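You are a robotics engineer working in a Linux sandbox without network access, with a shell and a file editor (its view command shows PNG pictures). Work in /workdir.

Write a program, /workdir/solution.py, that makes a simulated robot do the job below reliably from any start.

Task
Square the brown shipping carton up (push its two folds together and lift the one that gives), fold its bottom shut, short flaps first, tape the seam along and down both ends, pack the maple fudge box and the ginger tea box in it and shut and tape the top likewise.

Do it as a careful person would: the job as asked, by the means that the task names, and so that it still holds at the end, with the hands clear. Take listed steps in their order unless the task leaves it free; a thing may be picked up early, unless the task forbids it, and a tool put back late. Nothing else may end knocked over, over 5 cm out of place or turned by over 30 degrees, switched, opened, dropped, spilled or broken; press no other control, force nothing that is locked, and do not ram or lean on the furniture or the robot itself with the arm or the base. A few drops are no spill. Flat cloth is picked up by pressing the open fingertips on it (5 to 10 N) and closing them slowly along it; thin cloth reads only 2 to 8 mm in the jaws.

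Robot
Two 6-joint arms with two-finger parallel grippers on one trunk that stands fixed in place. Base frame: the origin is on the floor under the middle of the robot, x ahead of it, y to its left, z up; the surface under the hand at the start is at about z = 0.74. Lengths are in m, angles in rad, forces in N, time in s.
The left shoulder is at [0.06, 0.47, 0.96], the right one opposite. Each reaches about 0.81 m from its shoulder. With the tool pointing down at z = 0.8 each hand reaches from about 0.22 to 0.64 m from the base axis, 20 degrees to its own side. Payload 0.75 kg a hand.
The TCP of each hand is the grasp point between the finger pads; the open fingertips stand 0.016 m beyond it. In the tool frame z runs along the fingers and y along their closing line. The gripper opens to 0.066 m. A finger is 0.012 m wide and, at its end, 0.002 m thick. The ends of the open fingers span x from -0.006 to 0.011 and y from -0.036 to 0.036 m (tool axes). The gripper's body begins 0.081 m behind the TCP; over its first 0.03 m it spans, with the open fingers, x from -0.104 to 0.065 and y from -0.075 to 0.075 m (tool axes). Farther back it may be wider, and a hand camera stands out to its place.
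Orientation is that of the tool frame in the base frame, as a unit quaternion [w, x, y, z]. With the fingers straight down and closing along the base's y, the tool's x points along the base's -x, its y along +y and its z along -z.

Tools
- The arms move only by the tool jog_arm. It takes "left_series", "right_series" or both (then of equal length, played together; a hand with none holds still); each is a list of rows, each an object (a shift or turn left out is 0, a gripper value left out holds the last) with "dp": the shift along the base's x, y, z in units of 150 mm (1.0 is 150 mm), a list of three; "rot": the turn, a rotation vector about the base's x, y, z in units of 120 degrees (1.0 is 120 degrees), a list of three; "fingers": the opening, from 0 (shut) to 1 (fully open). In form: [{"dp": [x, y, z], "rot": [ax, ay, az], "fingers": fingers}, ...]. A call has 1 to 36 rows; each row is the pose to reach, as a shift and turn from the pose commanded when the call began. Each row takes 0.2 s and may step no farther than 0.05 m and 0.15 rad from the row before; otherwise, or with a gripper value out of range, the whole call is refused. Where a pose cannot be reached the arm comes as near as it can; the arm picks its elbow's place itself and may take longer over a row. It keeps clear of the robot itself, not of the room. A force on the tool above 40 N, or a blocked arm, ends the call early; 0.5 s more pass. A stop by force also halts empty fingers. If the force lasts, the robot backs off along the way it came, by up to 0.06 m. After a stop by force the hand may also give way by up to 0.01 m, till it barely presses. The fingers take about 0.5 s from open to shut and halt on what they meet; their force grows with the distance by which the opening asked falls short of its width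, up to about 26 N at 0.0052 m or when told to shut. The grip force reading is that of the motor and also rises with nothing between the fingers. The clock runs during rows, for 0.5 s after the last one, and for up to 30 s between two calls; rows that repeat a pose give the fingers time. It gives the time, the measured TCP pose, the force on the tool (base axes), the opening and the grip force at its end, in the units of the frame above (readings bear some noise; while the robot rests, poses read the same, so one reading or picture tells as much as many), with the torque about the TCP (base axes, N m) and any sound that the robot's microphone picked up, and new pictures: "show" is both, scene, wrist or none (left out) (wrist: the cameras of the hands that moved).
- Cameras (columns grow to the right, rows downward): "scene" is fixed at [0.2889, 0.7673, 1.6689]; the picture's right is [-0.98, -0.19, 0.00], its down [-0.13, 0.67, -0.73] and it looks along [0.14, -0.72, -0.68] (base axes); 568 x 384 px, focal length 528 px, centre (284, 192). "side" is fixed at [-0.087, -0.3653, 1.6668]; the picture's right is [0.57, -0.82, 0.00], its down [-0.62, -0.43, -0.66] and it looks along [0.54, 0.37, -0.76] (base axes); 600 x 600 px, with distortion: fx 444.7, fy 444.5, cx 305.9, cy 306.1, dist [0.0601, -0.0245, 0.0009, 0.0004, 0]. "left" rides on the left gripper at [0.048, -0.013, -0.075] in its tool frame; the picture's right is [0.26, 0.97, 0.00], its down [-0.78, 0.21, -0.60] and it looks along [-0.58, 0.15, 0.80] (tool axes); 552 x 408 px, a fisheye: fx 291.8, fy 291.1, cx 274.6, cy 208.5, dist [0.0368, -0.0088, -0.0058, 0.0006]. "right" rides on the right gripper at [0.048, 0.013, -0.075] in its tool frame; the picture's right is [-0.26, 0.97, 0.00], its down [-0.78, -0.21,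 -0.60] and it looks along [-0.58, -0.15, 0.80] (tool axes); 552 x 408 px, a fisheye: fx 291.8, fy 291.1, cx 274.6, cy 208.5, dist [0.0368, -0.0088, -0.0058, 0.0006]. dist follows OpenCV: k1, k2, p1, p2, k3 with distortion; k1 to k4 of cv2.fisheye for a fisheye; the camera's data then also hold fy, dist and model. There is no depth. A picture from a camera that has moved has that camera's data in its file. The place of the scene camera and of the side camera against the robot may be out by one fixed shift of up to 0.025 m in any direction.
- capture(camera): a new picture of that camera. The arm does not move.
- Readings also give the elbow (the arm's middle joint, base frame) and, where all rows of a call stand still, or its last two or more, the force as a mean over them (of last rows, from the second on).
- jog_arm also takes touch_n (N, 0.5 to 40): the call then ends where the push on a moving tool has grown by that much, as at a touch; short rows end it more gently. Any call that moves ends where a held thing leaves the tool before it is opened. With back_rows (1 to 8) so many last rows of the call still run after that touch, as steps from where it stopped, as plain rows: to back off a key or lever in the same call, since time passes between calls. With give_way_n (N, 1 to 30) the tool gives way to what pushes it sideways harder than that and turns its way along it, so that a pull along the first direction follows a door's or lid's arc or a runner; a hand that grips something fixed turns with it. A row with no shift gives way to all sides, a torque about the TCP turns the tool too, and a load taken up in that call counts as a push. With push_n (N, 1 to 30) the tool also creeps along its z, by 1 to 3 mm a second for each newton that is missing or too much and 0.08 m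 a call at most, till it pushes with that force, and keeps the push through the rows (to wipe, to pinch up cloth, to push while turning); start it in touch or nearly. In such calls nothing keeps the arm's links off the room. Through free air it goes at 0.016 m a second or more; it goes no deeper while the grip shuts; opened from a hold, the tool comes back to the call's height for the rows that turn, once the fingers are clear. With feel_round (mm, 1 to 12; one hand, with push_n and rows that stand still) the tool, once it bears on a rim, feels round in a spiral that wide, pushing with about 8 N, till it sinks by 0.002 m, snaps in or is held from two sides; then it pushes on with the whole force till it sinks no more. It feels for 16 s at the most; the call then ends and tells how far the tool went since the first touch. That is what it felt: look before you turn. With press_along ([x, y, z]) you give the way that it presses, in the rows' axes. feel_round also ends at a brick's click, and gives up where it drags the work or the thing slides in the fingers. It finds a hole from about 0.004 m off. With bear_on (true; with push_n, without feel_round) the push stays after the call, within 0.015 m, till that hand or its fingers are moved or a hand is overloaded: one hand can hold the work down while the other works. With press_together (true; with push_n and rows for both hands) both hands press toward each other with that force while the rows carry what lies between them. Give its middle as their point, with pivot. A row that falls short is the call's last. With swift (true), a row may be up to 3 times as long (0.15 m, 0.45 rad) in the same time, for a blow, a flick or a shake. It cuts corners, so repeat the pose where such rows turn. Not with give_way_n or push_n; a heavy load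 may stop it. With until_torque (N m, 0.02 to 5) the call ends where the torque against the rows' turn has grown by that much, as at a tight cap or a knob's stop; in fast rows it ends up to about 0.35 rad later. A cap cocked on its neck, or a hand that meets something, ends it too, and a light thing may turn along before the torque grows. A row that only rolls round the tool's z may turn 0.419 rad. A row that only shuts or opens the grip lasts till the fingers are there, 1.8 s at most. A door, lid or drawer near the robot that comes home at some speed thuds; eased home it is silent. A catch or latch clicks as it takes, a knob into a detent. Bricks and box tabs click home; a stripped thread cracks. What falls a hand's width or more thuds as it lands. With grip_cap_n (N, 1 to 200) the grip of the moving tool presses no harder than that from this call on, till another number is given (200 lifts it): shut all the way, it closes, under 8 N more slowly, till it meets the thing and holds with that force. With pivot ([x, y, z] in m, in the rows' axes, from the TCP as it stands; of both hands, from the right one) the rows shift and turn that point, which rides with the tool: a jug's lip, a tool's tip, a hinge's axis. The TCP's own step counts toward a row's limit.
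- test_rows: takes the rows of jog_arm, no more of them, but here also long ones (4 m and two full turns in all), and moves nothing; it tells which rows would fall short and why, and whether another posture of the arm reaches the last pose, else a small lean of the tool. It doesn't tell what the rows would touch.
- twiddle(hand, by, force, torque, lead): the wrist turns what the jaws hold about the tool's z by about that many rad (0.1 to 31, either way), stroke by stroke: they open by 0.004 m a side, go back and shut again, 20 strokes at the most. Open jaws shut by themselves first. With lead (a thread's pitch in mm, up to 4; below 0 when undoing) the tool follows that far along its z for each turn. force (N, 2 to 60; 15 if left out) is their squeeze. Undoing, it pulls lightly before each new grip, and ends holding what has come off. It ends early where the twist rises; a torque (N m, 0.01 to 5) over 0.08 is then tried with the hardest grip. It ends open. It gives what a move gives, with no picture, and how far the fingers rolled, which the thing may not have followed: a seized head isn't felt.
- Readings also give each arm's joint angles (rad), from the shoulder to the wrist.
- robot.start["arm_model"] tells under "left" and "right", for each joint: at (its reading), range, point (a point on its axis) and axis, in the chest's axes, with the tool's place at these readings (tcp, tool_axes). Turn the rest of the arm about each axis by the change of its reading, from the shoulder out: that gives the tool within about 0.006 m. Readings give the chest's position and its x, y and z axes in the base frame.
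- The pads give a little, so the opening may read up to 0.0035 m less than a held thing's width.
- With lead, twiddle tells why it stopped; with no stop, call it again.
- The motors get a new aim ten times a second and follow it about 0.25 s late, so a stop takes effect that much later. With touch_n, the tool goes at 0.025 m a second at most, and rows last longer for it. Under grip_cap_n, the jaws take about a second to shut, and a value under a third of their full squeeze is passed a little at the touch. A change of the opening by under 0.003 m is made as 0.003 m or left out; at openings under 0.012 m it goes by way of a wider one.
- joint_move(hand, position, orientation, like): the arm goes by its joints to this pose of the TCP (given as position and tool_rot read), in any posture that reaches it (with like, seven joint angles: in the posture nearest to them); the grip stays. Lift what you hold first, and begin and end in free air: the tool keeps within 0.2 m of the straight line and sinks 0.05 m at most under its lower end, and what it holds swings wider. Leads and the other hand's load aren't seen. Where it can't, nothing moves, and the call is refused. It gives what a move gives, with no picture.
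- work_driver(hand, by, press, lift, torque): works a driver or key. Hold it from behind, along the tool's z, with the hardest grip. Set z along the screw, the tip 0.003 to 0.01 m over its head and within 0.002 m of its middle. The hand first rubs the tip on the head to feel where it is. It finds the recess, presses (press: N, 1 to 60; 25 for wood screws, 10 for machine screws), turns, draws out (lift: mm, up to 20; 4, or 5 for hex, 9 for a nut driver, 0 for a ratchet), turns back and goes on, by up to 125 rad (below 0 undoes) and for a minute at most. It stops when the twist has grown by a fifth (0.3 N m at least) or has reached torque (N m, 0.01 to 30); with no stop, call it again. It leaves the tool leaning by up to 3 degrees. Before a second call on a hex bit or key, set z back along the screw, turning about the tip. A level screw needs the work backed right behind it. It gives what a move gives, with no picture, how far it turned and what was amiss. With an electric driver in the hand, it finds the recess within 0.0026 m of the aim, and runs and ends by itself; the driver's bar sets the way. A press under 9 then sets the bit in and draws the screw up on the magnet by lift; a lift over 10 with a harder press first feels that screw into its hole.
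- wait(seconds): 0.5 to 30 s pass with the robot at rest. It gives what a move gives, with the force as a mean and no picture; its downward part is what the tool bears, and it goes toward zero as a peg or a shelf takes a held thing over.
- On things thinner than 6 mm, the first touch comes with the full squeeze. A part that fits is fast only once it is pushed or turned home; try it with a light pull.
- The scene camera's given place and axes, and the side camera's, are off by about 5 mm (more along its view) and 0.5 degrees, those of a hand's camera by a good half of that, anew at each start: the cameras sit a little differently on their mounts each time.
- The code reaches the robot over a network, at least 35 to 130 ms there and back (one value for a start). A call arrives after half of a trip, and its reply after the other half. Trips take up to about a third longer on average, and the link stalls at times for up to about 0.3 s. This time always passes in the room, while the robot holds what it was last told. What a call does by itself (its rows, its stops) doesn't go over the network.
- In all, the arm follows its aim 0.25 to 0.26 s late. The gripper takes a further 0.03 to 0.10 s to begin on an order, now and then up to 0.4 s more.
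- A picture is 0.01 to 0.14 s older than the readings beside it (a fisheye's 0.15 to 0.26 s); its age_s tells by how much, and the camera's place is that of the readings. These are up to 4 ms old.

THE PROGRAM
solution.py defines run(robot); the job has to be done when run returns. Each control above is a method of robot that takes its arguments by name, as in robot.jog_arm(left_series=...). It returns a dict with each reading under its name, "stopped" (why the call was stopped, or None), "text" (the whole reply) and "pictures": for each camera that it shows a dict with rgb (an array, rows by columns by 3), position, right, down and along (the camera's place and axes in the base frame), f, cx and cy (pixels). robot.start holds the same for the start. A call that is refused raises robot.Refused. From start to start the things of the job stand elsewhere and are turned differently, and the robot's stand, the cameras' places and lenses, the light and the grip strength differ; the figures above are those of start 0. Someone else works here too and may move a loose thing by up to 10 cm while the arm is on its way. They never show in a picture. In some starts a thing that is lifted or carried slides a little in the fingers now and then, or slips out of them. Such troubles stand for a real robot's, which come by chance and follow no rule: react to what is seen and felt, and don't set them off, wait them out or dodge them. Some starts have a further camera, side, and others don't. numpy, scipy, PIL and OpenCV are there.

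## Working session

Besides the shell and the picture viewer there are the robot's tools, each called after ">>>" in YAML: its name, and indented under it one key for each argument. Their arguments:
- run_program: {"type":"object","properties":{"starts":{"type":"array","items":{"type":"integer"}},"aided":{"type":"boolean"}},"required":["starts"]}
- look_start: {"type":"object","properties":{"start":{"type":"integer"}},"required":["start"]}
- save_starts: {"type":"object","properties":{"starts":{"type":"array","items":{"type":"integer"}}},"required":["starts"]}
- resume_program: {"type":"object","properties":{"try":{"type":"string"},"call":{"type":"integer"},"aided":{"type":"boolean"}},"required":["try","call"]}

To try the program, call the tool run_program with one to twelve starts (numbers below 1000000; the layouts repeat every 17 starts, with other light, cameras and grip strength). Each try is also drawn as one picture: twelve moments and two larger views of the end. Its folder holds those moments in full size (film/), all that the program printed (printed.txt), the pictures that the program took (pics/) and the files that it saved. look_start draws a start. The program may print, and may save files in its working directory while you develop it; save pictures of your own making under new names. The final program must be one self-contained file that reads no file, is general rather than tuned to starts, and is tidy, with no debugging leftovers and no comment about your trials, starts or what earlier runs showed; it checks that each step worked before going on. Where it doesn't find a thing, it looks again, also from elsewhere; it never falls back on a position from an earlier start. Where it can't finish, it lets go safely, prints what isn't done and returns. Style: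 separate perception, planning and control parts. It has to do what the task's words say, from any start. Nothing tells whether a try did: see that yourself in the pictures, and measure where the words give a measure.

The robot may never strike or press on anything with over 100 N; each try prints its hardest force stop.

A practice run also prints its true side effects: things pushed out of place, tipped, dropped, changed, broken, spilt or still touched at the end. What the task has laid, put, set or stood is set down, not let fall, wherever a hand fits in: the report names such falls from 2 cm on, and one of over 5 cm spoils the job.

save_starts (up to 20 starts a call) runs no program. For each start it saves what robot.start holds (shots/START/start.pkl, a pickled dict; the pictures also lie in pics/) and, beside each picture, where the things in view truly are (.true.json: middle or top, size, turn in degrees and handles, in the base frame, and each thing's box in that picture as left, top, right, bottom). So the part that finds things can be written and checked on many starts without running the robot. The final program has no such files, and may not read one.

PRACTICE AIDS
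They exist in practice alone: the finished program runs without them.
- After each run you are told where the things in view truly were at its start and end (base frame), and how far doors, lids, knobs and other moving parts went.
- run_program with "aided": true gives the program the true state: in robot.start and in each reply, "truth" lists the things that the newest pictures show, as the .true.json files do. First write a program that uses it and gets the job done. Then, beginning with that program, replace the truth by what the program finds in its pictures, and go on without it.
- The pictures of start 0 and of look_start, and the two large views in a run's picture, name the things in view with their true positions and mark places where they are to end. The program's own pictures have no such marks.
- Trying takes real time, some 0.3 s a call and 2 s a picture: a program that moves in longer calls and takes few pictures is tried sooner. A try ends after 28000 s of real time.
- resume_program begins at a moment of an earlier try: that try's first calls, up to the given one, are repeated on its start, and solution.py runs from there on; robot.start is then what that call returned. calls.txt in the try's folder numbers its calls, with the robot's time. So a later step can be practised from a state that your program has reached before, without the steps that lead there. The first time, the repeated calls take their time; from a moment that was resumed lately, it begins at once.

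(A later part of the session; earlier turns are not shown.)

```bash
cd /workdir; cat src/c_things.py src/d_plan.py
```

```text
# ---- The things of the job, each in its own axes with z from the table up ----

def grid(xs, ys, z):
    return [(x, y, z) for x in xs for y in ys]


def flat_carton():
    """The folded carton about its middle, x from its left fold to its right one."""
    def top(x, y):
        return x - 0.185, y, min(0.0122, 0.007 + 0.035 * x)

    marks = [(top(0.15, a), top(0.15, b), True) for a, b in ((-0.118, -0.055), (-0.042, 0.042), (0.055, 0.118))]
    for side in (-1, 1):
        for start, end, crease, fold in ((0.008, 0.144, 0.047, 0.002), (0.156, 0.362, 0.0505, 0.368)):
            marks += [(top(start, side * crease), top(end, side * crease), True),
                      (top(start, side * (crease + 0.0762)), top(end, side * (crease + 0.0762)), False),
                      (top(fold, side * 0.055), top(fold, side * 0.12), False)]
    return Shape('brown', grid((-0.15, -0.08, 0, 0.08, 0.15), (-0.09, 0, 0.09), 0.01), [], marks)


def treat_box(size, colour):
    half = vec(*size) / 2
    spots = grid(np.linspace(-0.8, 0.8, 5) * half[0], (-0.6 * half[1], 0.6 * half[1]), size[2] + 0.004)
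    return Shape(colour, spots, [Block(vec(0, 0, half[2] + 0.004), half)])


FLAT = flat_carton()
TRAY = Shape('green', grid((-0.092, 0.092), np.linspace(-0.12, 0.12, 5), 0.004)
             + grid((-0.04, 0.04), (-0.12, 0.12), 0.004), [Block(vec(0, 0, 0.0055), vec(0.105, 0.135, 0.0055))])
FUDGE = treat_box((0.135, 0.048, 0.072), 'orange')
TEA = treat_box((0.125, 0.052, 0.070), 'purple')


def polygon(corners):
    return [(a, b, False) for a, b in zip(corners, np.roll(corners, 1, 0))]


def ring(x, y, z, radius):
    angles = np.linspace(0, 360, int(radius / 0.0015), endpoint=False)
    return polygon([vec(x, y, z) + radius * heading(angle) for angle in angles])


def leaflet():
    """The leaning instruction sheet with its boldest drawings, about the middle of its foot."""
    sheet = np.array([X, between(31, Z, Y)]) / 1000
    box = np.array([(5, 78), (36, 103), (97, 80), (97, 54), (69, 28), (6, 51)])
    outlines = ([(-215, -3), (215, -3), (215, 302), (-215, 302)], box, box - (104, 0),
                [(-199, 232), (-114, 200), (-114, 140), (-199, 173)], [(109, 30), (201, 30), (201, 91), (109, 91)])
    spots = [(x, s) for x in (-160, -60, 40, 140) for s in (12, 125, 262)]
    return Shape('white', spots @ sheet, [], [mark for corners in outlines for mark in polygon(corners @ sheet)])


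LEAFLET = leaflet()
HANDLE = Block(vec(-0.0935, -0.017, 0.029), vec(0.06, 0.0105, 0.015))
GUN = Shape('red', grid((-0.14, -0.11, -0.08, -0.05), (-0.017,), 0.04) + grid((0.015, 0.05), (-0.01, 0.025), 0.054),
            [HANDLE], ring(0.0315, 0.0085, 0.053, 0.054) + ring(0.0315, 0.0085, 0.053, 0.038)
            + ring(0.138, -0.0515, 0.054, 0.012))

BOARD, FLAP = 0.0035, 0.0755
END, SIDE = 0.112, 0.0765                    # from the carton's middle to its short and long walls
END_RIM, SIDE_RIM = 0.047, 0.0505            # from its middle up to their flaps' creases
LID = SIDE_RIM + BOARD / 2                   # from its middle up to the shut top
ON_FLAPS, ON_BOTTOM = SIDE_RIM + FLAP, LID   # height of its middle when it stands so
WALLS = ((-X, END, END_RIM, SIDE), (X, END, END_RIM, SIDE), (-Y, SIDE, SIDE_RIM, END), (Y, SIDE, SIDE_RIM, END))
OPEN, CREASED, SHUT = (0, 0, 0, 0), (87, 87, 48, 48), (90, 90, 90, 90)


def panel(edge, along, length, across, half_width):
    """A piece of board that extends from the middle of one of its edges."""
    return Block(edge + along * length / 2, vec(length / 2, half_width, 1e-4),
                 np.c_[along, across, np.cross(along, across)])


def lying_tube(angle):
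    """The opened carton lying on a long wall, its short walls raised to the given angle."""
    rise = between(angle, X, Z)
    foot = vec(-END, 0, BOARD / 2)
    top = foot + 2 * SIDE * rise
    blocks = [panel(corner, X, 2 * END, Y, ON_FLAPS) for corner in (foot, top)]
    blocks += [panel(corner, rise, 2 * SIDE, Y, END_RIM + FLAP) for corner in (foot, foot + 2 * END * X)]
    creases = [(top + (0.005, y, 0.002), top + (0.22, y, 0.002), True) for y in (-SIDE_RIM, SIDE_RIM)]
    return Shape('brown', top + grid((0.03, 0.11, 0.19), (-0.09, 0, 0.09), 0), blocks, creases, angle)


def standing_carton(height, flaps, wall=90):
    """The carton with x along its seam; blocks 0-3 are the upper flaps, folded by the given angles."""
    across = heading(wall)
    upper, walls = [], []
    for angle, (out, distance, rim, half) in zip(flaps, WALLS):
        foot = SIDE * (across - Y) + distance * (out[0] * X + out[1] * across)
        along = out[0] * across - out[1] * X
        upper.append(panel(foot + (height + rim) * Z, between(angle, Z, np.cross(Z, along)), FLAP, along, half - 0.003))
        walls.append(panel(foot, Z, height + rim, along, half))
    return Shape('brown', grid((-0.1, 0, 0.1), (-0.07, 0.07), height + LID), upper + walls, wall=wall)


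def flap_angles(views, place, height, flaps, wall):
    """The angles of the upper flaps; one that does not show keeps the angle expected."""
    flaps, angles = list(flaps), np.arange(-3, 100, 3)
    for i in (2, 3, 0, 1):
        shapes = [standing_carton(height, flaps[:i] + [angle] + flaps[i + 1:], wall) for angle in angles]
        scores = [sum(agreement(view, shape, place, [i]) for view in views) for shape in shapes]
        flaps[i] = angles[np.argmax(scores + 0.1 * np.exp(-((angles - flaps[i]) / 10) ** 2))]
    return flaps


def handle_slip(view):
    """How far the held gun has slid forward, from where its red handle meets the yellowish roll."""
    slips = np.arange(-0.02, 0.04, 0.0005)
    lines = np.array([[(-0.03 - slip, y, -0.011) for slip in slips] for y in (-0.003, -0.001, 0.001)])
    red, green, blue = sample(view.rgb, view.project_held(lines)).mean(0).T
    rise = np.convolve((green - blue) / (red + 20), [1] * 5 + [-1] * 5, 'valid')
    return slips[rise.argmax() + 5]


# =====================================================================================
# Planning: each plan is a dict of legs, in the order in which they are followed
# =====================================================================================

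Leg = namedtuple('Leg', 'left right step turn settle', defaults=((), (), 0.026, 0.1, 0))


def tip_at(point, R, grip=None, load=None, x=TIP[0], y=0.0):
    """The pose that puts a point of the fingers' ends on `point`."""
    return Way(point - R @ vec(x, y, TIP[2]), R, grip, load)


def carried(way, start, goal, t=1.0):
    """The pose of a hand that has gone along with a thing a share t of the way between two places."""
    place = start.toward(goal, t)
    return way._replace(p=place.world(start.local(way.p)), R=place.R @ start.R.T @ way.R)


def carrying(way, start, goal):
    return [carried(way, start, goal, t) for t in np.linspace(0, 1, 7)]


def facing(place, yaw):
    """The same place of a thing that looks alike after half a turn, with its yaw nearest to this one."""
    return place._replace(yaw=yaw + wrap(place.yaw - yaw, 180))


def raised(hand, way):
    """The pose lifted above everything on the table."""
    wrist = way.backed(HAND).p - SHOULDER[hand]
    lifted = np.r_[wrist[:2] * min(1, 0.51 / norm(wrist[:2])), max(wrist[2], 0.27)]
    return way.shifted(lifted - wrist).loaded()


def viewpoint(hand, target, swing, radius, height, roll=0):
    """A pose that shows the target between the open fingers; the wrist is placed about the shoulder."""
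    wrist = np.r_[(SHOULDER[hand] + radius * heading(swing))[:2], height]
    sight = unit(target - wrist)
    R = frame(sight, np.cross(heading(swing + 90), sight)) @ rot_z(rad(roll)) @ rot_y(rad(15))
    way = Way(wrist + HAND * R[:, 2], R, 1, ZERO)
    if inverse(hand, way)[4] > Q_MAX[4] - 0.15 and radius > 0.25:
        return viewpoint(hand, target, swing, radius - 0.02, height, roll)
    return way


def side_view(hand, target, variant=0):
    swing, radius, height = ((12, 0.33, 1.29), (20, 0.45, 1.25), (35, 0.28, 1.33))[variant]
    return viewpoint(hand, target, swing if hand == 'right' else -swing - 18, radius + 0.04 * (hand == 'left'), height)


def top_view(hand, target, variant=0):
    to_target = (target - SHOULDER[hand])[:2]
    swing, back, roll = ((0, 0, 0), (10, 0.08, 45), (-10, 0.08, -45))[variant]
    return viewpoint(hand, target, azimuth(to_target) + swing, np.clip(norm(to_target), 0.33, 0.5) - back, 1.25, roll)


def calibration_views(hand, target):
    swing = azimuth(target - SHOULDER[hand])
    return [viewpoint(hand, target, swing + aside, *rest) for aside, *rest in
            ((0, 0.5, 1.23, 0), (-20, 0.42, 1.22, 80), (0, 0.33, 1.33, 150), (0, 0.25, 1.18, 0), (20, 0.42, 1.22, -80))]


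def plan_tray_slide(tray, goal):
    """Pinch the rim on the tray's left side and slide the tray over the table."""
    out = max((tray.u, -tray.u, tray.v, -tray.v), key=lambda d: d[1])
    if abs(out @ tray.u) > 0.5:
        rim = tray.p + 0.103 * out
    else:
        rim = tray.p + 0.133 * out + np.clip(0.133 * tray.u[1] / out[1], -0.06, 0.06) * tray.u
    pinch = tip_at(rim + 0.004 * Z, frame(between(80, -out, -Z), np.cross(Z, out)), 0.4, ZERO)
    slide, down = carrying(pinch.opened(0), tray, goal), pinch.loaded(2.5 * Z)
    return dict(hover=Leg([pinch.shifted(0.07 * Z).opened(1)], settle=1),
                pinch=Leg([pinch, down] + [down.opened(0)] * 4, step=0.012),
                slide=Leg(slide, step=0.01),
                leave=Leg([slide[-1].opened(0.4)] * 3 + [slide[-1].opened(0.4).shifted(0.1 * Z)], step=0.015))


def plan_drag(flat, goal):
    """Press on the flat carton and slide it; it takes both hands to turn it."""
    def press(hand, x, y, pitch):
        inward = heading(-100 if hand == 'left' else 90)
        R = frame(between(pitch, inward, -Z), inward)
        return [tip_at(flat.toward(goal, t).at(x, y, 0.011), R, 0.3, ZERO, x=0) for t in np.linspace(0, 1, 7)]

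    paths = dict(left=press('left', -0.15, np.clip(0.4 - flat.at(-0.15, 0)[0], -0.04, 0.04), 68),
                 right=press('right', 0.06, 0.02, 75))
    if max(reach('left', way) for way in paths['left']) > 0.59:
        goal = goal._replace(yaw=flat.yaw, y=goal.y + 0.02)
        paths = dict(right=press('right', *0.08 * unit(flat.local(goal.p))[:2], 70))

    def leg(stage, **pace):
        return Leg(**{hand: stage(path) for hand, path in paths.items()}, **pace)

    return dict(hover=leg(lambda path: [path[0].shifted(0.06 * Z).opened(1)], settle=1),
                press=leg(lambda path: [path[0], path[0].loaded(4 * Z)], step=0.008),
                slide=leg(lambda path: [way.loaded(4 * Z + 2.5 * unit(path[0].p - path[-1].p)) for way in path],
                          step=0.008, turn=0.04),
                leave=leg(lambda path: [path[-1], path[-1].shifted(0.06 * Z)], step=0.015))


def plan_square(flat):
    """The left hand backs one fold while the right pushes the other, lifts it and bends it past square."""
    u = flat.u
    left_fold, hinge = flat.at(-0.185, 0), flat.at(0.035, 0, BOARD)

    def left(push, z, bearing=0):
        R = frame(between(44, u, -Z), -flat.v)
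        return tip_at(left_fold + push * u + z * Z, R, 0, bearing * Z, y=0.0025 * np.sign(R[2, 1]))

    def right(angle, radius, push=0.0, bearing=0):
        R = frame(between(50, -u, -Z), -flat.v)
        point = hinge + radius * between(angle, u, Z) - push * u
        return tip_at(point, R, 0.15, bearing * Z, y=0.0075 * np.sign(R[2, 1]))

    def lift(*stages):
        return Leg([left(push / 5, 0.001, 1) for _, push in stages],
                   [right(angle, 0.15 - angle * 7e-5, push) for angle, push in stages], step=0.005)

    return dict(hover=Leg([left(-0.015, 0.05)], [right(18, 0.173)]),
                lower=Leg([left(-0.012, 0.012)], [right(6, 0.163)], step=0.012, settle=2),
                touch=Leg([left(-0.012, 0.001, 1.5), left(0, 0.001, 1.5)],
                          [right(1.6, 0.162, 0, 1.5), right(1.9, 0.15, 0.004, 1.5)], step=0.003),
                push=lift((3, 0.03), (5, 0.045), (10, 0.045), (20, 0.036)),
                lift=lift((33, 0.02), (45, 0.02), (58, 0.012), (70, 0.012), (86, 0.01), (98, 0.01)),
                ease=Leg([left(-0.015, 0.004)], [right(108, 0.141, 0.006)], step=0.004),
                clear=Leg([left(-0.05, 0.02), left(-0.16, 0.15)], step=0.015),
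                bend=Leg(right=[right(angle, 0.146, 0.003) for angle in (118, 128) + (136,) * 40], step=0.006),
                leave=Leg(right=[right(*stage) for stage in ((125, 0.149), (110, 0.15), (95, 0.152), (80, 0.158),
                                                             (70, 0.2))], step=0.008))


def plan_stand(tube, angle, goal):
    """Pinch the upper bottom flap and tip the tube onto its top flaps."""
    shear = 2 * SIDE * np.cos(rad(angle))
    middle = tube.at(shear / 2, 0, SIDE + BOARD / 2)
    grasp = Way(tube.at(shear + 0.05, -SIDE_RIM - 0.06, 2 * SIDE * np.sin(rad(angle)) + BOARD / 2),
                frame(between(20, tube.v, -tube.u), tube.u), 0)
    slanted = grasp.turned(grasp.p, -tube.u, 15).opened(0.7)

    def tipped(t, clearance=0.004):
        rise = (SIDE + BOARD / 2) * (np.cos(rad(90 * t)) - 1) + ON_FLAPS * np.sin(rad(90 * t)) + clearance
        return carried(grasp.turned(middle, -tube.u, 90 * t).shifted(rise * Z), tube, goal, t)

    return dict(hover=Leg(right=[slanted.backed(0.06)], settle=2),
                pinch=Leg(right=[slanted] + [slanted.opened(0)] * 4, step=0.01),
                tip=Leg(right=[tipped(t) for t in np.linspace(1 / 6, 1, 9)] + [tipped(1, -0.002)], step=0.01),
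                leave=Leg(right=[tipped(1, z).opened(0.5) for z in (0, 0, 0, 0.055)], step=0.015))


def flap_push(carton, height, wall, angle, radius, aside, torque, R, grip=0, finger=0.0):
    """A fingertip on the outer face of a flap at that angle, bearing the crease's torque."""
    out, distance, rim, _ = WALLS[wall]
    out = carton.R @ out
    normal = between(angle - 90, Z, -out)
    point = carton.at(0, 0, height + rim) + distance * out + radius * between(angle, Z, -out) + 0.002 * normal
    corner = np.tanh(5 * normal @ R)
    return tip_at(point + aside, R, grip, normal * torque / radius * np.clip(angle / 50, 0, 1),
                  x=TIP[0] - 0.005 * corner[0], y=finger - 0.002 * corner[1])


def plan_fold(carton, height, goal):
    """Two plans, for the short flaps and for the long ones; the second also slides the carton to goal.

    An open tube shears easily, so the short flaps are pushed at once, in one line.
    The open right hand then holds both short flaps down until a long one lies on them."""
    u, v = carton.u, carton.v
    holding = frame(between(75, -u, -Z), -v)
    outer = 0.034 * np.sign(holding[:, 1] @ u)

    def left_short(angle):
        R = frame(between(45, between(25, u, v), -Z), -between(115, u, v))
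        return flap_push(carton, height, 0, angle, 0.058 - 0.012 * max(angle, 0) / 90, 0.018 * v, 0.13, R)

    def right_short(angle):
        return flap_push(carton, height, 1, angle, 0.058 + 0.008 * max(angle, 0) / 90, 0.018 * v, 0.13,
                         holding, 1, outer)

    def near_long(angle, grip=0):
        hinge = carton.at(-0.094, -SIDE, height + SIDE_RIM)
        return Way(hinge + 0.058 * Z, frame(between(25, u, -Z), -Z), grip, ZERO).turned(hinge, -u, angle)

    def far_long(angle):
        return flap_push(carton, height, 3, angle, 0.06, -0.02 * u, 0.42, frame(between(50, -u, -Z), -v))

    hold = tip_at(carton.at(0.0226, 0.018, height + 0.0288), holding, 1, 3.5 * Z - u, y=outer)
    sweep = (-20, 0, 15, 30, 45, 60, 75, 88)
    released = carried(near_long(45, 0.3), carton, goal)
    unpinched = near_long(0, 0.4)
    shorts = dict(
        hover=Leg([left_short(-28).shifted(0.05 * Z)], [right_short(-28).shifted(0.05 * Z)], settle=1),
        lower=Leg([left_short(-22)], [right_short(-22)], step=0.015, settle=1),
        fold=Leg([left_short(a) for a in sweep], [right_short(a) for a in sweep], step=0.007),
        hold=Leg([left_short(93)], [hold], step=0.004, settle=1),
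        leave=Leg([left_short(93).shifted(d).loaded() for d in (0.02 * Z - 0.01 * u, 0.11 * Z - 0.03 * u)], step=0.015))
    longs = dict(
        hover=Leg([unpinched.backed(0.06)], settle=1),
        pinch=Leg([unpinched] + [near_long(0)] * 4, step=0.012),
        near=Leg([near_long(a) for a in (15, 30, 45, 60, 70, 80)], step=0.007),
        cross=Leg(right=[hold.shifted(0.03 * Z).loaded(), hold.shifted(0.13 * Z + 0.035 * u).loaded(),
                         far_long(-20).shifted(0.05 * Z), far_long(-20)], step=0.015, settle=1),
        far=Leg(right=[far_long(a) for a in sweep] + [far_long(89)] * 40, step=0.007),
        ease=Leg([near_long(65), near_long(55)],
                 [way.loaded() for way in (far_long(65), far_long(40), far_long(40).shifted(0.06 * Z),
                                           far_long(40).shifted(0.08 * Z - 0.2 * Y))], step=0.015),
        slide=Leg(carrying(near_long(55), carton, goal), step=0.01),
        leave=Leg([released.opened(0)] + [released] * 3 + [released.backed(0.06)], step=0.01))
    return shorts, longs


# The tape gun, in its own axes about its middle; the tool's axes in the gun's.
GUN_WEIGHT, GUN_HALF_WIDTH = 4.5, 0.029
GUN_MASS_CENTRE, ROLLER, GUN_GRASP = vec(0.02, -0.005, 0), vec(0.137, -0.051, 0), vec(-0.055, -0.017, 0.004)
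GUN_GRASP_AXES = frame(-Z, -X)


def gun_pose(grasp, roller, travel, lean, force=ZERO, pry=0):
    """The hand's pose for a place of the roller, the handle leaning along the travel.

    The jaws alone cannot press the roller sideways; twisted by `pry` they act as a spring that does."""
    x, y = -between(lean, Z, travel), -between(lean, travel, -Z)
    G = np.c_[x, y, np.cross(x, y)]
    weight = -GUN_WEIGHT * Z
    torque = np.cross(G @ (ROLLER - grasp), force) + np.cross(G @ (GUN_MASS_CENTRE - grasp), weight)
    return Way(roller + G @ (grasp - ROLLER), G @ GUN_GRASP_AXES @ rot_z(rad(pry)), 0, np.r_[force + weight, torque])


def gun_lift(gun, grasp):
    """From the gun lying on its side to hanging in the hand: it is rolled up over its lower edge."""
    held = Way(gun.world(grasp + GUN_HALF_WIDTH * Z), gun.R @ GUN_GRASP_AXES, 0)
    rolled = [held.turned(gun.at(0, -0.05), gun.u, angle).shifted(z * Z).loaded(-weight * Z) for angle, z, weight in
              ((0, 0, 0), (20, 0, 2), (40, 0, 2), (62, 0.002, 2.5), (70, 0.03, 4), (85, 0.08, 5))]
    return rolled + [gun_pose(grasp, gun.p + (0.03, 0.05, 0.11), -gun.u, 20)]


def plan_take_gun(gun):
    path = gun_lift(gun, GUN_GRASP)
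    return dict(hover=Leg(right=[path[0].opened(0.8).shifted(0.06 * Z)], settle=2),
                grasp=Leg(right=[path[0].opened(0.8)] + path[:1] * 5, step=0.012),
                lift=Leg(right=path[1:-1], step=0.012, turn=0.07),
                hang=Leg(right=path[-1:]))


def plan_return_gun(gun, grasp):
    path = gun_lift(gun, grasp)[::-1]
    return dict(bring=Leg(right=path[:2]),
                lay=Leg(right=path[2:], step=0.01, turn=0.07),
                leave=Leg(right=[path[-1].opened(0.8).shifted(z * Z) for z in (0, 0, 0, 0, 0.12)], step=0.02))


def plan_close_seam(carton, height):
    """The open left hand wedges both long flaps down at the seam's near end."""
    R = frame(between(50, carton.u, -Z), -Z)

    def press(z, grip, force):
        return tip_at(carton.at(-0.075, 0, height + LID + z), R, grip, force * Z, x=0.005)

    down = press(0.001, 0.45, 13)
    return dict(hover=Leg([press(0.07, 1, 0)], settle=1),
                press=Leg([press(0.045, 1, 0), press(0.02, 1, 8), press(0.008, 0.8, 11), down], step=0.006),
                leave=Leg([down.shifted(d).loaded() for d in (ZERO, 0.04 * Z, 0.04 * Z, 0.05 * Z + 0.2 * carton.v)],
                          step=0.015))


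def plan_steady(carton, height):
    """The left hand holds the carton down beside the taped seam."""
    R = frame(between(45, between(20, -carton.v, carton.u), -Z), Z)
    touch = tip_at(carton.at(0.03, 0.04, height + LID), R, 1, ZERO, x=-0.002)
    return dict(hover=Leg([touch.shifted(0.05 * Z + 0.12 * carton.v), touch.shifted(0.05 * Z),
                           touch.shifted(0.015 * Z)], settle=1),
                press=Leg([touch, touch.loaded(10 * Z)], step=0.004),
                leave=Leg([touch, touch.shifted(0.05 * Z), touch.shifted(0.05 * Z + 0.1 * carton.v)]))


def plan_tape(carton, height, grasp):
    """Roll one strip up the far wall, along the seam toward the robot and down the near wall."""
    d = -carton.u
    wedge = plan_close_seam(carton, height)['press'].left[-1]
    steady = plan_steady(carton, height)['press'].left[-1]

    def roller(x, z, lean, force=ZERO, pry=0):
        return gun_pose(grasp, carton.at(END + 0.002 - x, 0, height + LID + z), d, lean, force, pry)

    def leg(*right, left=(), step=0.004, turn=0.05, settle=0):
        return Leg(left, right, step, turn, settle)

    far, near = FAR_LEAN, NEAR_LEAN
    return dict(
        bring=leg(roller(-0.03, 0.05, far).shifted(-0.2 * Y), step=0.026, turn=0.1),
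        behind=leg(roller(-0.026, 0.04, far + 5), roller(-0.023, -0.052, far), step=0.015, settle=2),
        far_press=leg(roller(-0.012, -0.052, far, -3 * d), roller(-0.012, -0.052, far, -6 * d, FAR_PRY),
                      left=[wedge, wedge.loaded(13 * Z + 3 * d)], step=0.003),
        far_wall=leg(roller(-0.012, -0.007, far, -6 * d, FAR_PRY)),
        far_ease=leg(roller(-0.012, -0.007, far, -2.5 * d), left=[wedge]),
        far_edge=leg(roller(-0.012, 0.02, far, -1.5 * d), roller(0.008, 0.019, far), roller(0.008, 0.012, far, 6 * Z),
                     roller(0.02, 0.012, 10, 7 * Z)),
        first_half=leg(roller(0.1, 0.012, 3, 7 * Z), step=0.005),
        second_half=leg(roller(0.18, 0.012, 25, 7 * Z), roller(0.21, 0.012, 40, 7 * Z), step=0.008, turn=0.1),
        near_edge=leg(roller(0.222, 0.012, 42, 7 * Z), roller(0.238, 0.012, 45, 6 * Z),
                      roller(0.24, -0.012, near, d), turn=0.1),
        near_press=leg(roller(0.24, -0.012, near, 2 * d), roller(0.24, -0.012, near, 6 * d, NEAR_PRY),
                       left=[steady.loaded(10 * Z - 2 * d)]),
        near_wall=leg(roller(0.24, -0.05, near, 6 * d, NEAR_PRY)),
        near_ease=leg(roller(0.243, -0.048, near - 5), left=[steady]),
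        tear=leg(roller(0.26, -0.05, 25), roller(0.29, -0.05, 10), roller(0.29, 0.06, 10), step=0.015, turn=0.1),
        leave=leg(roller(0.1, 0.07, 10).shifted(-0.3 * Y), step=0.02))


FAR_LEAN, FAR_PRY, NEAR_LEAN, NEAR_PRY = 13, 20, 61, -18


def plan_turn_over(carton, goal):
    """Squeeze the long walls between both open hands, lift, roll half a turn and set the carton down."""
    start, top, end = carton.at(0, 0, ON_FLAPS + 0.002), carton.at(0, 0, 0.21), goal.at(0, 0, ON_BOTTOM - 0.002)

    def hand(side, middle, roll, pitch=0, gap=0.0, force=7):
        out = side * carton.v
        R = rot(side * carton.u * rad(pitch)) @ rot(-carton.v * rad(roll)) @ frame(-out, Z)
        return tip_at(middle + (SIDE + BOARD / 2 + gap) * out, R, 1, force * out, x=TIP[0] - pitch / 4000)

    def leg(*stages, **pace):
        return Leg([hand(1, *stage) for stage in stages], [hand(-1, *stage) for stage in stages], **pace)

    return dict(hover=leg((start, 0, 0, 0.04, 0), settle=2),
                squeeze=leg((start, 0, 0, 0, 0), (start, 0), step=0.006),
                lift=leg((start + 0.03 * Z, 0), (top, 0), step=0.01),
                roll=leg((top, 90), (top, 180)),
                lower=leg((end + 0.06 * Z, 180), step=0.01),
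                land=leg((end - 0.002 * Z, 180, 20), (end, 180, 20, 0, 0), step=0.005),
                leave=leg((end, 180, 20, 0.02, 0), (end + 0.18 * Z, 180, 30, 0.04, 0), step=0.02))


def plan_swing(carton, height, goal):
    """Pinch the upright long flap on the right and slide the carton round."""
    pinch = Way(carton.at(0, -SIDE, height + 0.12), frame(-Z, -carton.u), 0)
    slide = carrying(pinch, carton, goal)
    return dict(hover=Leg(right=[pinch.opened(0.6).shifted(0.05 * Z)], settle=1),
                pinch=Leg(right=[pinch.opened(0.6)] + [pinch] * 4, step=0.012),
                slide=Leg(right=slide, step=0.012),
                leave=Leg(right=[slide[-1].opened(0.5).shifted(z * Z) for z in (0, 0, 0, 0.05)], step=0.012))


def plan_pack(box, shape, carton, side):
    """Take a box by its top and stand it beside a long wall, the hand leaning away from that wall's flap."""
    box, tall = facing(box, -45), 2 * shape.blocks[0].half[2]
    grasp = Way(box.at(0, 0, tall + 0.008), frame(-Z, -box.u), 0)
    floor = carton.at(0, side * 0.032, 2 * BOARD)
    stood = Way(floor + (tall + 0.004) * Z, frame(-Z, -carton.u), 0)
    stood = stood.turned(floor - side * 0.025 * carton.v, side * carton.u, 10)
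    over = stood.turned(stood.p, -carton.v, 20).shifted(0.21 * Z - 0.01 * carton.u)
    loose = (2 * shape.blocks[0].half[1] + 0.008) / 0.066
    return dict(hover=Leg([grasp.opened(1).shifted(0.05 * Z)], settle=2),
                lower=Leg([grasp.opened(1)], step=0.012, settle=1),
                grasp=Leg([grasp] * 7),
                lift=Leg([grasp.shifted(0.015 * Z)] * 2, step=0.008),
                carry=Leg([grasp.shifted(0.12 * Z), grasp.shifted(0.21 * Z).toward(over, 0.3), over,
                           stood.turned(stood.p, -carton.v, 12).shifted(0.1 * Z)], step=0.02, settle=1),
                stand=Leg([stood.shifted(0.002 * Z)], step=0.008),
                leave=Leg([stood.opened(loose).shifted(z * Z) for z in (0.002,) * 4 + (0.15,)], step=0.015))
```

```bash
cd /workdir; cat src/e_ctl.py src/z_dev.py; cat dev/b.sh dev/sum.sh dev/last.sh dev/rep.py
```

```text
# =====================================================================================
# Control: following plans with soft, lagging arms
# =====================================================================================

JOINT_STIFFNESS = vec(65, 190, 220, 70, 150, 15)


class Setback(Exception):
    """A step did not come out as planned."""


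class Arm:
    """One arm's readings and calibration, and the commands that bring its soft joints to a pose."""

    def __init__(self, hand, reply):
        self.hand, self.calibration = hand, Calibration(hand)
        self.trim, self.travel, self.load = ZERO, np.zeros(6), np.zeros(6)
        self.read(reply)
        self.restart()

    def read(self, reply):
        w, x, y, z = reply[self.hand + '_tool_rot']
        self.reading = Way(vec(*reply[self.hand + '_position']), Rotation.from_quat([x, y, z, w]).as_matrix())
        self.q = inverse(self.hand, self.reading, np.delete(reply[self.hand + '_joint angles'], 2))
        self.gap = reply[self.hand + '_finger_gap']

    def restart(self):
        """Go on from where the arm has got to."""
        self.command, self.aim, self.q_aim = self.reading, self.pose, self.q + self.calibration.joints
        self.load = np.zeros(6)

    @property
    def pose(self):
        return self.calibration.pose(self.q)

    def _give(self):
        """How far the joints stay from their command, from friction, weight and the expected load."""
        q = self.q_aim
        fore = rot_y(q[1] + q[2])
        twist = fore @ rot_z(SENSE[self.hand] * q[3])
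        tool = HAND * (twist @ rot_y(q[4]))[:, 2]
        moment = np.cross(tool, -Z)
        upper, lower = (rot_y(q[1]) @ UPPER_ARM)[0], FOREARM * fore[0, 2]
        droop = vec(0, 0, 0, 65 * moment @ fore[:, 2], 22 * moment @ twist[:, 1], 0)
        rising = vec(-2.5, 4.5, 0, -3.5, -4, -3.5)
        falling = vec(2.5, 70 * upper + 66 * lower + 27 * tool[0], 55 * lower + 4 * tool[0], 3.5, 4, 3.5)
        friction = (rising + falling + self.travel * (rising - falling)) / 2
        return (droop + friction) / 1000 + jacobian(self.hand, q).T @ self.load / JOINT_STIFFNESS

    def order(self, way, near=None):
        """The pose to command so that the tool arrives at `way`."""
        q = inverse(self.hand, self.calibration.on_arm(way.shifted(self.trim)), self.q_aim if near is None else near)
        self.travel = np.clip(self.travel + (q - self.q_aim) / 0.002, -1, 1)
        self.q_aim, self.aim = q, way
        return forward(self.hand, q - self.calibration.joints - self._give()).opened(way.grip)

    def steps_to(self, way, leg):
        change = 0 if way.load is None else norm(way.load[:3] - self.load[:3]) / 2.01
        return int(np.ceil(max(1, change, self.aim.distance(way, leg.step, leg.turn))))

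    def rows_to(self, way, count):
        start, load = self.aim, self.load
        end_load = load if way.load is None else np.pad(way.load, (0, 6 - len(way.load)))
        rows = []
        for t in np.arange(1, count + 1) / count:
            self.load = load + t * (end_load - load)
            rows.append(self.order(start.toward(way, t)))
        return rows


class Rig:
    """Both arms and their cameras."""

    def __init__(self, robot):
        self.robot = robot
        self.arms = {hand: Arm(hand, robot.start) for hand in SHOULDER}
        self.left, self.right = self.arms['left'], self.arms['right']

    def call(self, tool, **arguments):
        try:
            reply = getattr(self.robot, tool)(**arguments)
        except self.robot.Refused as refusal:
            raise Setback(f'the robot refused a move ({refusal})') from refusal
        if 'left_position' in reply:
            for arm in self.arms.values():
                arm.read(reply)
        return reply

    def _jog(self, arms, rows, **options):
        """Send rows, each a commanded pose per arm, in as many calls as it takes; returns the replies' text."""
        fine, last = [], [arm.command for arm in arms]
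        for row in rows:
            count = int(max(a.distance(b, 0.048, 0.145) for a, b in zip(last, row))) + 1
            fine += [[a.toward(b, (i + 1) / count) for a, b in zip(last, row)] for i in range(count)]
            last = row
        text = ''
        while fine:
            series = {arm.hand + '_series': [] for arm in arms}
            for count, row in enumerate(fine[:36], 1):
                for arm, way in zip(arms, row):
                    entry = dict(dp=((way.p - arm.command.p) / 0.15).tolist(),
                                 rot=(rotvec(way.R @ arm.command.R.T) / rad(120)).tolist())
                    series[arm.hand + '_series'].append(entry if way.grip is None else dict(entry, fingers=float(way.grip)))
                if any(arm.command.distance(way, np.inf, 2.0) > 1 for arm, way in zip(arms, row)):
                    break
            reply = self.call('jog_arm', **series, **options)
            fine, text = fine[count:], text + reply['text']
            for arm, way in zip(arms, row):
                arm.command = way
            if reply['stopped'] or 'out of reach' in reply['text']:
                for arm in arms:
                    arm.restart()
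                raise Setback(f"a move ended early ({reply['stopped'] or 'out of reach'})")
        return text

    def follow(self, *legs, **options):
        text = ''
        for leg in legs:
            arms, paths = zip(*[(arm, path) for arm, path in zip((self.left, self.right), leg) if path])
            rows = []
            for i in range(max(map(len, paths))):
                ways = [path[min(i, len(path) - 1)] for path in paths]
                count = max(arm.steps_to(way, leg) for arm, way in zip(arms, ways))
                rows += zip(*[arm.rows_to(way, count) for arm, way in zip(arms, ways)])
            text += self._jog(arms, rows, **options)
            for _ in range(leg.settle):
                self._settle(arms)
        return text

    def _settle(self, arms):
        astray = [arm for arm in arms if norm(arm.aim.p - arm.pose.p) > 0.0015]
        for arm in astray:
            arm.trim = np.clip(arm.trim + 0.8 * (arm.aim.p - arm.pose.p), -0.015, 0.015)
        if astray:
            self._jog(astray, [[arm.order(arm.aim) for arm in astray]])

    def rise(self, *hands):
        """Lift the hands straight out of the work."""
        ways = {hand: raised(hand, self.arms[hand].aim) for hand in hands}
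        ways = {hand: [way] for hand, way in ways.items() if way.p[2] > self.arms[hand].aim.p[2] + 0.055}
        if ways:
            self.follow(Leg(**ways, step=0.035))

    def swing_to(self, hand, path):
        """Go by the joints to the path's first pose, in the posture that suits the whole path."""
        arm = self.arms[hand]
        if arm.aim.distance(path[0], 0.002, 0.01) < 1 and len(path) == 1:
            return
        self.rise(hand)
        q = posture(hand, path, arm.q)[0]
        arm.trim, arm.load = ZERO, np.zeros(6)
        command = arm.order(path[0].opened(None), q)
        x, y, z, w = Rotation.from_matrix(command.R).as_quat().tolist()
        try:
            reply = self.call('joint_move', hand=hand, position=command.p.tolist(), orientation=[w, x, y, z],
                              like=np.insert(q - arm.calibration.joints, 2, 0).tolist())
            if reply['stopped']:
                raise Setback(f"a move ended early ({reply['stopped']})")
        except Setback:
            arm.restart()
            raise
        arm.command = command

    def enter(self, plan, *later):
        """Come down from above to the plan's `hover` leg, in postures that suit the later plans too."""
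        for hand in SHOULDER:
            if getattr(plan['hover'], hand):
                path = [way for each in (plan, *later) for leg in each.values() for way in getattr(leg, hand)]
                self.swing_to(hand, [raised(hand, path[0])] + path)
        self.follow(plan['hover'])

    def look(self, *hands):
        self.call('wait', seconds=0.5)
        return [View(self.call('capture', camera=hand)['pictures'][hand], self.arms[hand]) for hand in hands]

    def look_from(self, **poses):
        self.rise(*poses)
        for hand, way in poses.items():
            self.swing_to(hand, [way])
        shut = {hand: [way] * 3 for hand, way in poses.items() if self.arms[hand].gap < 0.064}
        if shut:
            self.follow(Leg(**shut))
        return self.look(*poses)


# ---------------- practice harness (not part of the final program) ----------------
import pickle, time, sys, traceback, copy
_log=open('log.txt','w')
def say(*a): _log.write(' '.join(map(str,a))+'\n'); _log.flush()
ii=lambda v:'('+','.join(str(int(round(x))) for x in v)+')'
mm=lambda v:ii(1000*np.asarray(v))
class Spy:
    def __init__(s,r): s.__dict__.update(r=r,n=0,T={},fresh=set(),t=0,start=r.start,Refused=r.Refused,pics=open('views.pkl','wb'),npic=0,job=None)
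    def __getattr__(s,k):
        def g(**kw):
            r=getattr(s.r,k)(**kw); s.n+=1; s.t=r.get('time',s.t)
            if k in('jog_arm','joint_move'): s.fresh=set()
            for t in r.get('truth') or []: nm=t['name'].replace('brown shipping carton ',''); s.T[nm]=t; s.fresh.add(nm)
            if k=='capture' and kw['camera'] in SHOULDER:
                h=kw['camera']; p=dict(r['pictures'][h]); p['rgb']=cv2.imencode('.png',p['rgb'])[1]
                pickle.dump((s.n,h,(lambda a:(tuple(a.reading),a.q,a.gap))(s.job.rig.arms[h]),p,s.job.rig.arms[h].calibration.values,dict(s.T)),s.pics); s.pics.flush()
            ex=[l for l in r['text'].split('\n') if not l.startswith(('left_','right_','chest','time','right joints','left joints','stops so far'))]
            if ex and k!='capture': say('    !',s.n,' | '.join(ex)[:160])
            s.last=r; return r
        return g
def plain(o):
    if isinstance(o,Place): return ('P',tuple(o))
    if isinstance(o,Way): return ('W',tuple(o))
    if isinstance(o,Block): return ('B',tuple(o))
    if isinstance(o,(Thing,Shape,Arm,Calibration)): return ('O',type(o).__name__,{k:plain(v) for k,v in o.__dict__.items()})
    if isinstance(o,(list,tuple)): return ('L',[plain(v) for v in o])
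    return ('V',o)
def unplain(o):
    if o[0]=='O': x=object.__new__(globals()[o[1]]); x.__dict__.update({k:unplain(v) for k,v in o[2].items()}); return x
    return {'P':lambda v:Place(*v),'W':lambda v:Way(*v),'B':lambda v:Block(*v),'L':lambda v:[unplain(i) for i in v],'V':lambda v:v}[o[0]](o[1])
def cstate(S):
    T=S.T
    try:
        o=(vec(*T['front bottom flap']['pivot'])+T['front top flap']['pivot'])/2; u=vec(*T['back wall']['pivot'])-T['left wall']['pivot']; f=lambda k:T[k]['now'] if k in T else -99
        old=sum(k not in S.fresh for k in('front bottom flap','front top flap','back wall','left wall'))
        S.prev,last=S.__dict__.get('cur'),None; S.cur='C%s az%.0f w%d b%s t%s%s'%(mm((o+T['back wall']['centre'])/2),azimuth(u),f('left wall'),*[ii([f(k+e) for k in('left','right','front','back')]) for e in(' bottom flap',' top flap')],'?' if old>2 else ''); return '' if S.cur.strip('?')==(S.prev or '').strip('?') else S.cur.replace('(0,0,0,0)','')
    except KeyError: return ''
def spy_on(S):
    names={}; G=globals()
    def named(f):
        def g(*a):
            r=f(*a)
            for p in(r if isinstance(r,tuple) else [r]):
                for k,l in p.items(): names[id(l)]=(k,l)
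            return r
        return g
    for k in [k for k in G if k.startswith('plan_')]: G[k]=named(G[k])
    fo=Rig.follow
    def follow(self,*legs,**kw):
        t=''
        for l in legs:
            nm=S.leg=names.get(id(l),('',))[0]
            try: t+=fo(self,l,**kw)
            finally:
                if nm:
                    if nm in SNAP: S.capture(camera='scene'); S.capture(camera='side') if 'side' in S.start['pictures'] else 0
                    g=S.T.get('red tape gun'); a=self.right; sl=''
                    if g and 'red tape gun' in S.fresh and abs(a.gap-.023)<.005:
                        Gm=a.pose.R@GUN_GRASP_AXES.T; sl='slip'+mm(Gm.T@(vec(*g['centre'])-a.pose.p)+GUN_GRASP)+mm(GUN_GRASP-getattr(S.job,'grasp',GUN_GRASP))
                    if nm!='hover': say('   ',S.n,nm,*['%s%sg%.1f'%(a.hand[0],mm(a.pose.p-a.aim.p),1e3*a.gap) for a,p in zip((self.left,self.right),l) if p],cstate(S),sl)
        return t
    jg=Rig._jog; jf=open('joints.pkl','wb')
    def jog(self,arms,rows,**kw):
        t=jg(self,arms,rows,**kw)
        for a in arms: pickle.dump((S.n,S.__dict__.get('leg',''),a.hand,inverse(a.hand,a.command,a.q),a.q,a.travel,a.load,a._give(),a.gap,a.trim,len(rows)),jf)
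        jf.flush(); return t
    Rig._jog=jog; Rig.follow=follow; lo=locate; po=posture; ag=agreement; re=refine
    def loc(views,shape,guess,span,turn):
        s=lo(views,shape,guess,span,turn)
        S.seen.append((s,span))
        if shape.colour=='white': told(s,span)
        return s
    S.seen=[]; fi=Job.find
    def find(self,*a):
        S.seen=[]
        try: return fi(self,*a)
        finally: told(*max(S.seen,key=lambda x:(x[1]==S.seen[-1][1],x[0].score)))
    Job.find=find
    def told(s,span):
        shape=s.shape; say('  see','w%d'%shape.wall,S.n,shape.colour,span,mm(s.place[:2]),'%.1f s%.2f'%(s.place.yaw,s.score),cstate(S) if shape.colour=='brown' else [(mm(t['centre'][:2]),t['yaw']) for k,t in S.T.items() if dict(green='tray',red='gun',orange='fudge',purple='tea box',white='leaf')[shape.colour] in k])
        return s
    def pos(hand,path,near):
        q,m=po(hand,path,near); r=max(reach(hand,w) for w in path)
        if m<.05 or r>.595: say('  posture',hand,ii(deg(q)),'margin %.2f reach %.3f'%(m,r))
        return q,m
    def ref(views,shape,place):
        p=re(views,shape,place)
        if sys._getframe(1).f_code.co_name in('approach','check_carton'): say('  ',sys._getframe(1).f_code.co_name,S.n,mm(p.p-place.p),'%.1f'%(p.yaw-place.yaw),ii([100*ag(v,shape,p) for v in views]),ii(S.job.flaps) if len(shape.blocks)==8 else '')
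        return p
    G.update(locate=loc,posture=pos,refine=ref)
def run(robot):
    S=Spy(robot); spy_on(S); job=S.job=Job(S); first=0; out=open('state.pkl','wb')
    if RESUME:
        f=open('/workdir/runs/%s/state.pkl'%RESUME[0],'rb')
        while S.n<RESUME[1]: S.n,first,st,arms,S.T=pickle.load(f)
        job.__dict__.update({k:unplain(v) for k,v in st.items()})
        for h in arms: job.rig.arms[h].__dict__.update(unplain(arms[h]).__dict__); job.rig.arms[h].read(robot.start)
    for i,step in list(enumerate(job.steps()))[first:]:
        pickle.dump((S.n,i,{k:plain(v) for k,v in job.__dict__.items() if k!='rig'},{h:plain(a) for h,a in job.rig.arms.items()},S.T),out); out.flush()
        say('STEP',i,step.__name__,'call',S.n,'t %.0f'%S.t)
        if i>LAST: break
        try: step()
        except Exception as e: say('FAIL',traceback.format_exc()[-500:] if not isinstance(e,Setback) else e); S.capture(camera='scene'); break
        if i==0:
            for a in job.rig.arms.values(): say('  cal',ii(10*deg(a.calibration.joints)),mm(a.calibration.values[6:]))
#!/bin/bash
# b.sh LAST [try call] : practice build (env SNAP="leg leg" = legs after which fixed cameras are captured)
cd /workdir/src; R=None; [ -n "$2" ] && R="('$2',$3)"
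( cat [a-f]_*.py z_dev.py; echo "LAST=$1; RESUME=$R; SNAP='$SNAP'.split()" ) > ../solution.py; python3 -m py_compile ../solution.py && echo built $(date +%T)
#!/bin/bash
# sum.sh [tail lines] [regex of lines to keep] : short digest of each try of the last run
cd /workdir/runs; p=$(ls -d */ | tail -1 | cut -d_ -f1); date +%T
for d in ${p}_*; do echo "== $d $(grep STEP $d/log.txt | tail -1)"; grep -E "${2:-posture|stopped|thud|out of reach|SETBACK}" $d/log.txt | cut -c1-170; if grep -q FAIL $d/log.txt; then echo ..; tail -${1:-6} $d/log.txt | sed 's/ b(90,90,90,90)//' | cut -c1-170; fi; done
#!/bin/bash
# last.sh [n pics for montage] [cols] [width]
cd /workdir/runs; d=$(ls -d */ | tail -1); ln -sfn /workdir/runs/$d /workdir/L; echo $d $(date +%T); ls $d/pics/*.png 2>/dev/null | tail -14 | xargs -r -n1 basename | sed 's/.png//' | tr '\n' ' '; echo; cut -c1-220 $d/log.txt
[ -n "$1" ] && python3 /workdir/dev/mont.py a ${2:-3} ${3:-480} $(ls $d/pics/*.png | tail -$1); true
def rep(f,*pairs):
    f='/workdir/src/'+f+'.py'; s=open(f).read()
    for a,b in zip(pairs[::2],pairs[1::2]):
        if isinstance(a,tuple): i=s.index(a[0]); j=s.index(a[1],i+1) if a[1] else len(s); s=s[:i]+b+s[j:]
        else: assert s.count(a)==1,(s.count(a),a); s=s.replace(a,b)
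    open(f,'w').write(s)
```

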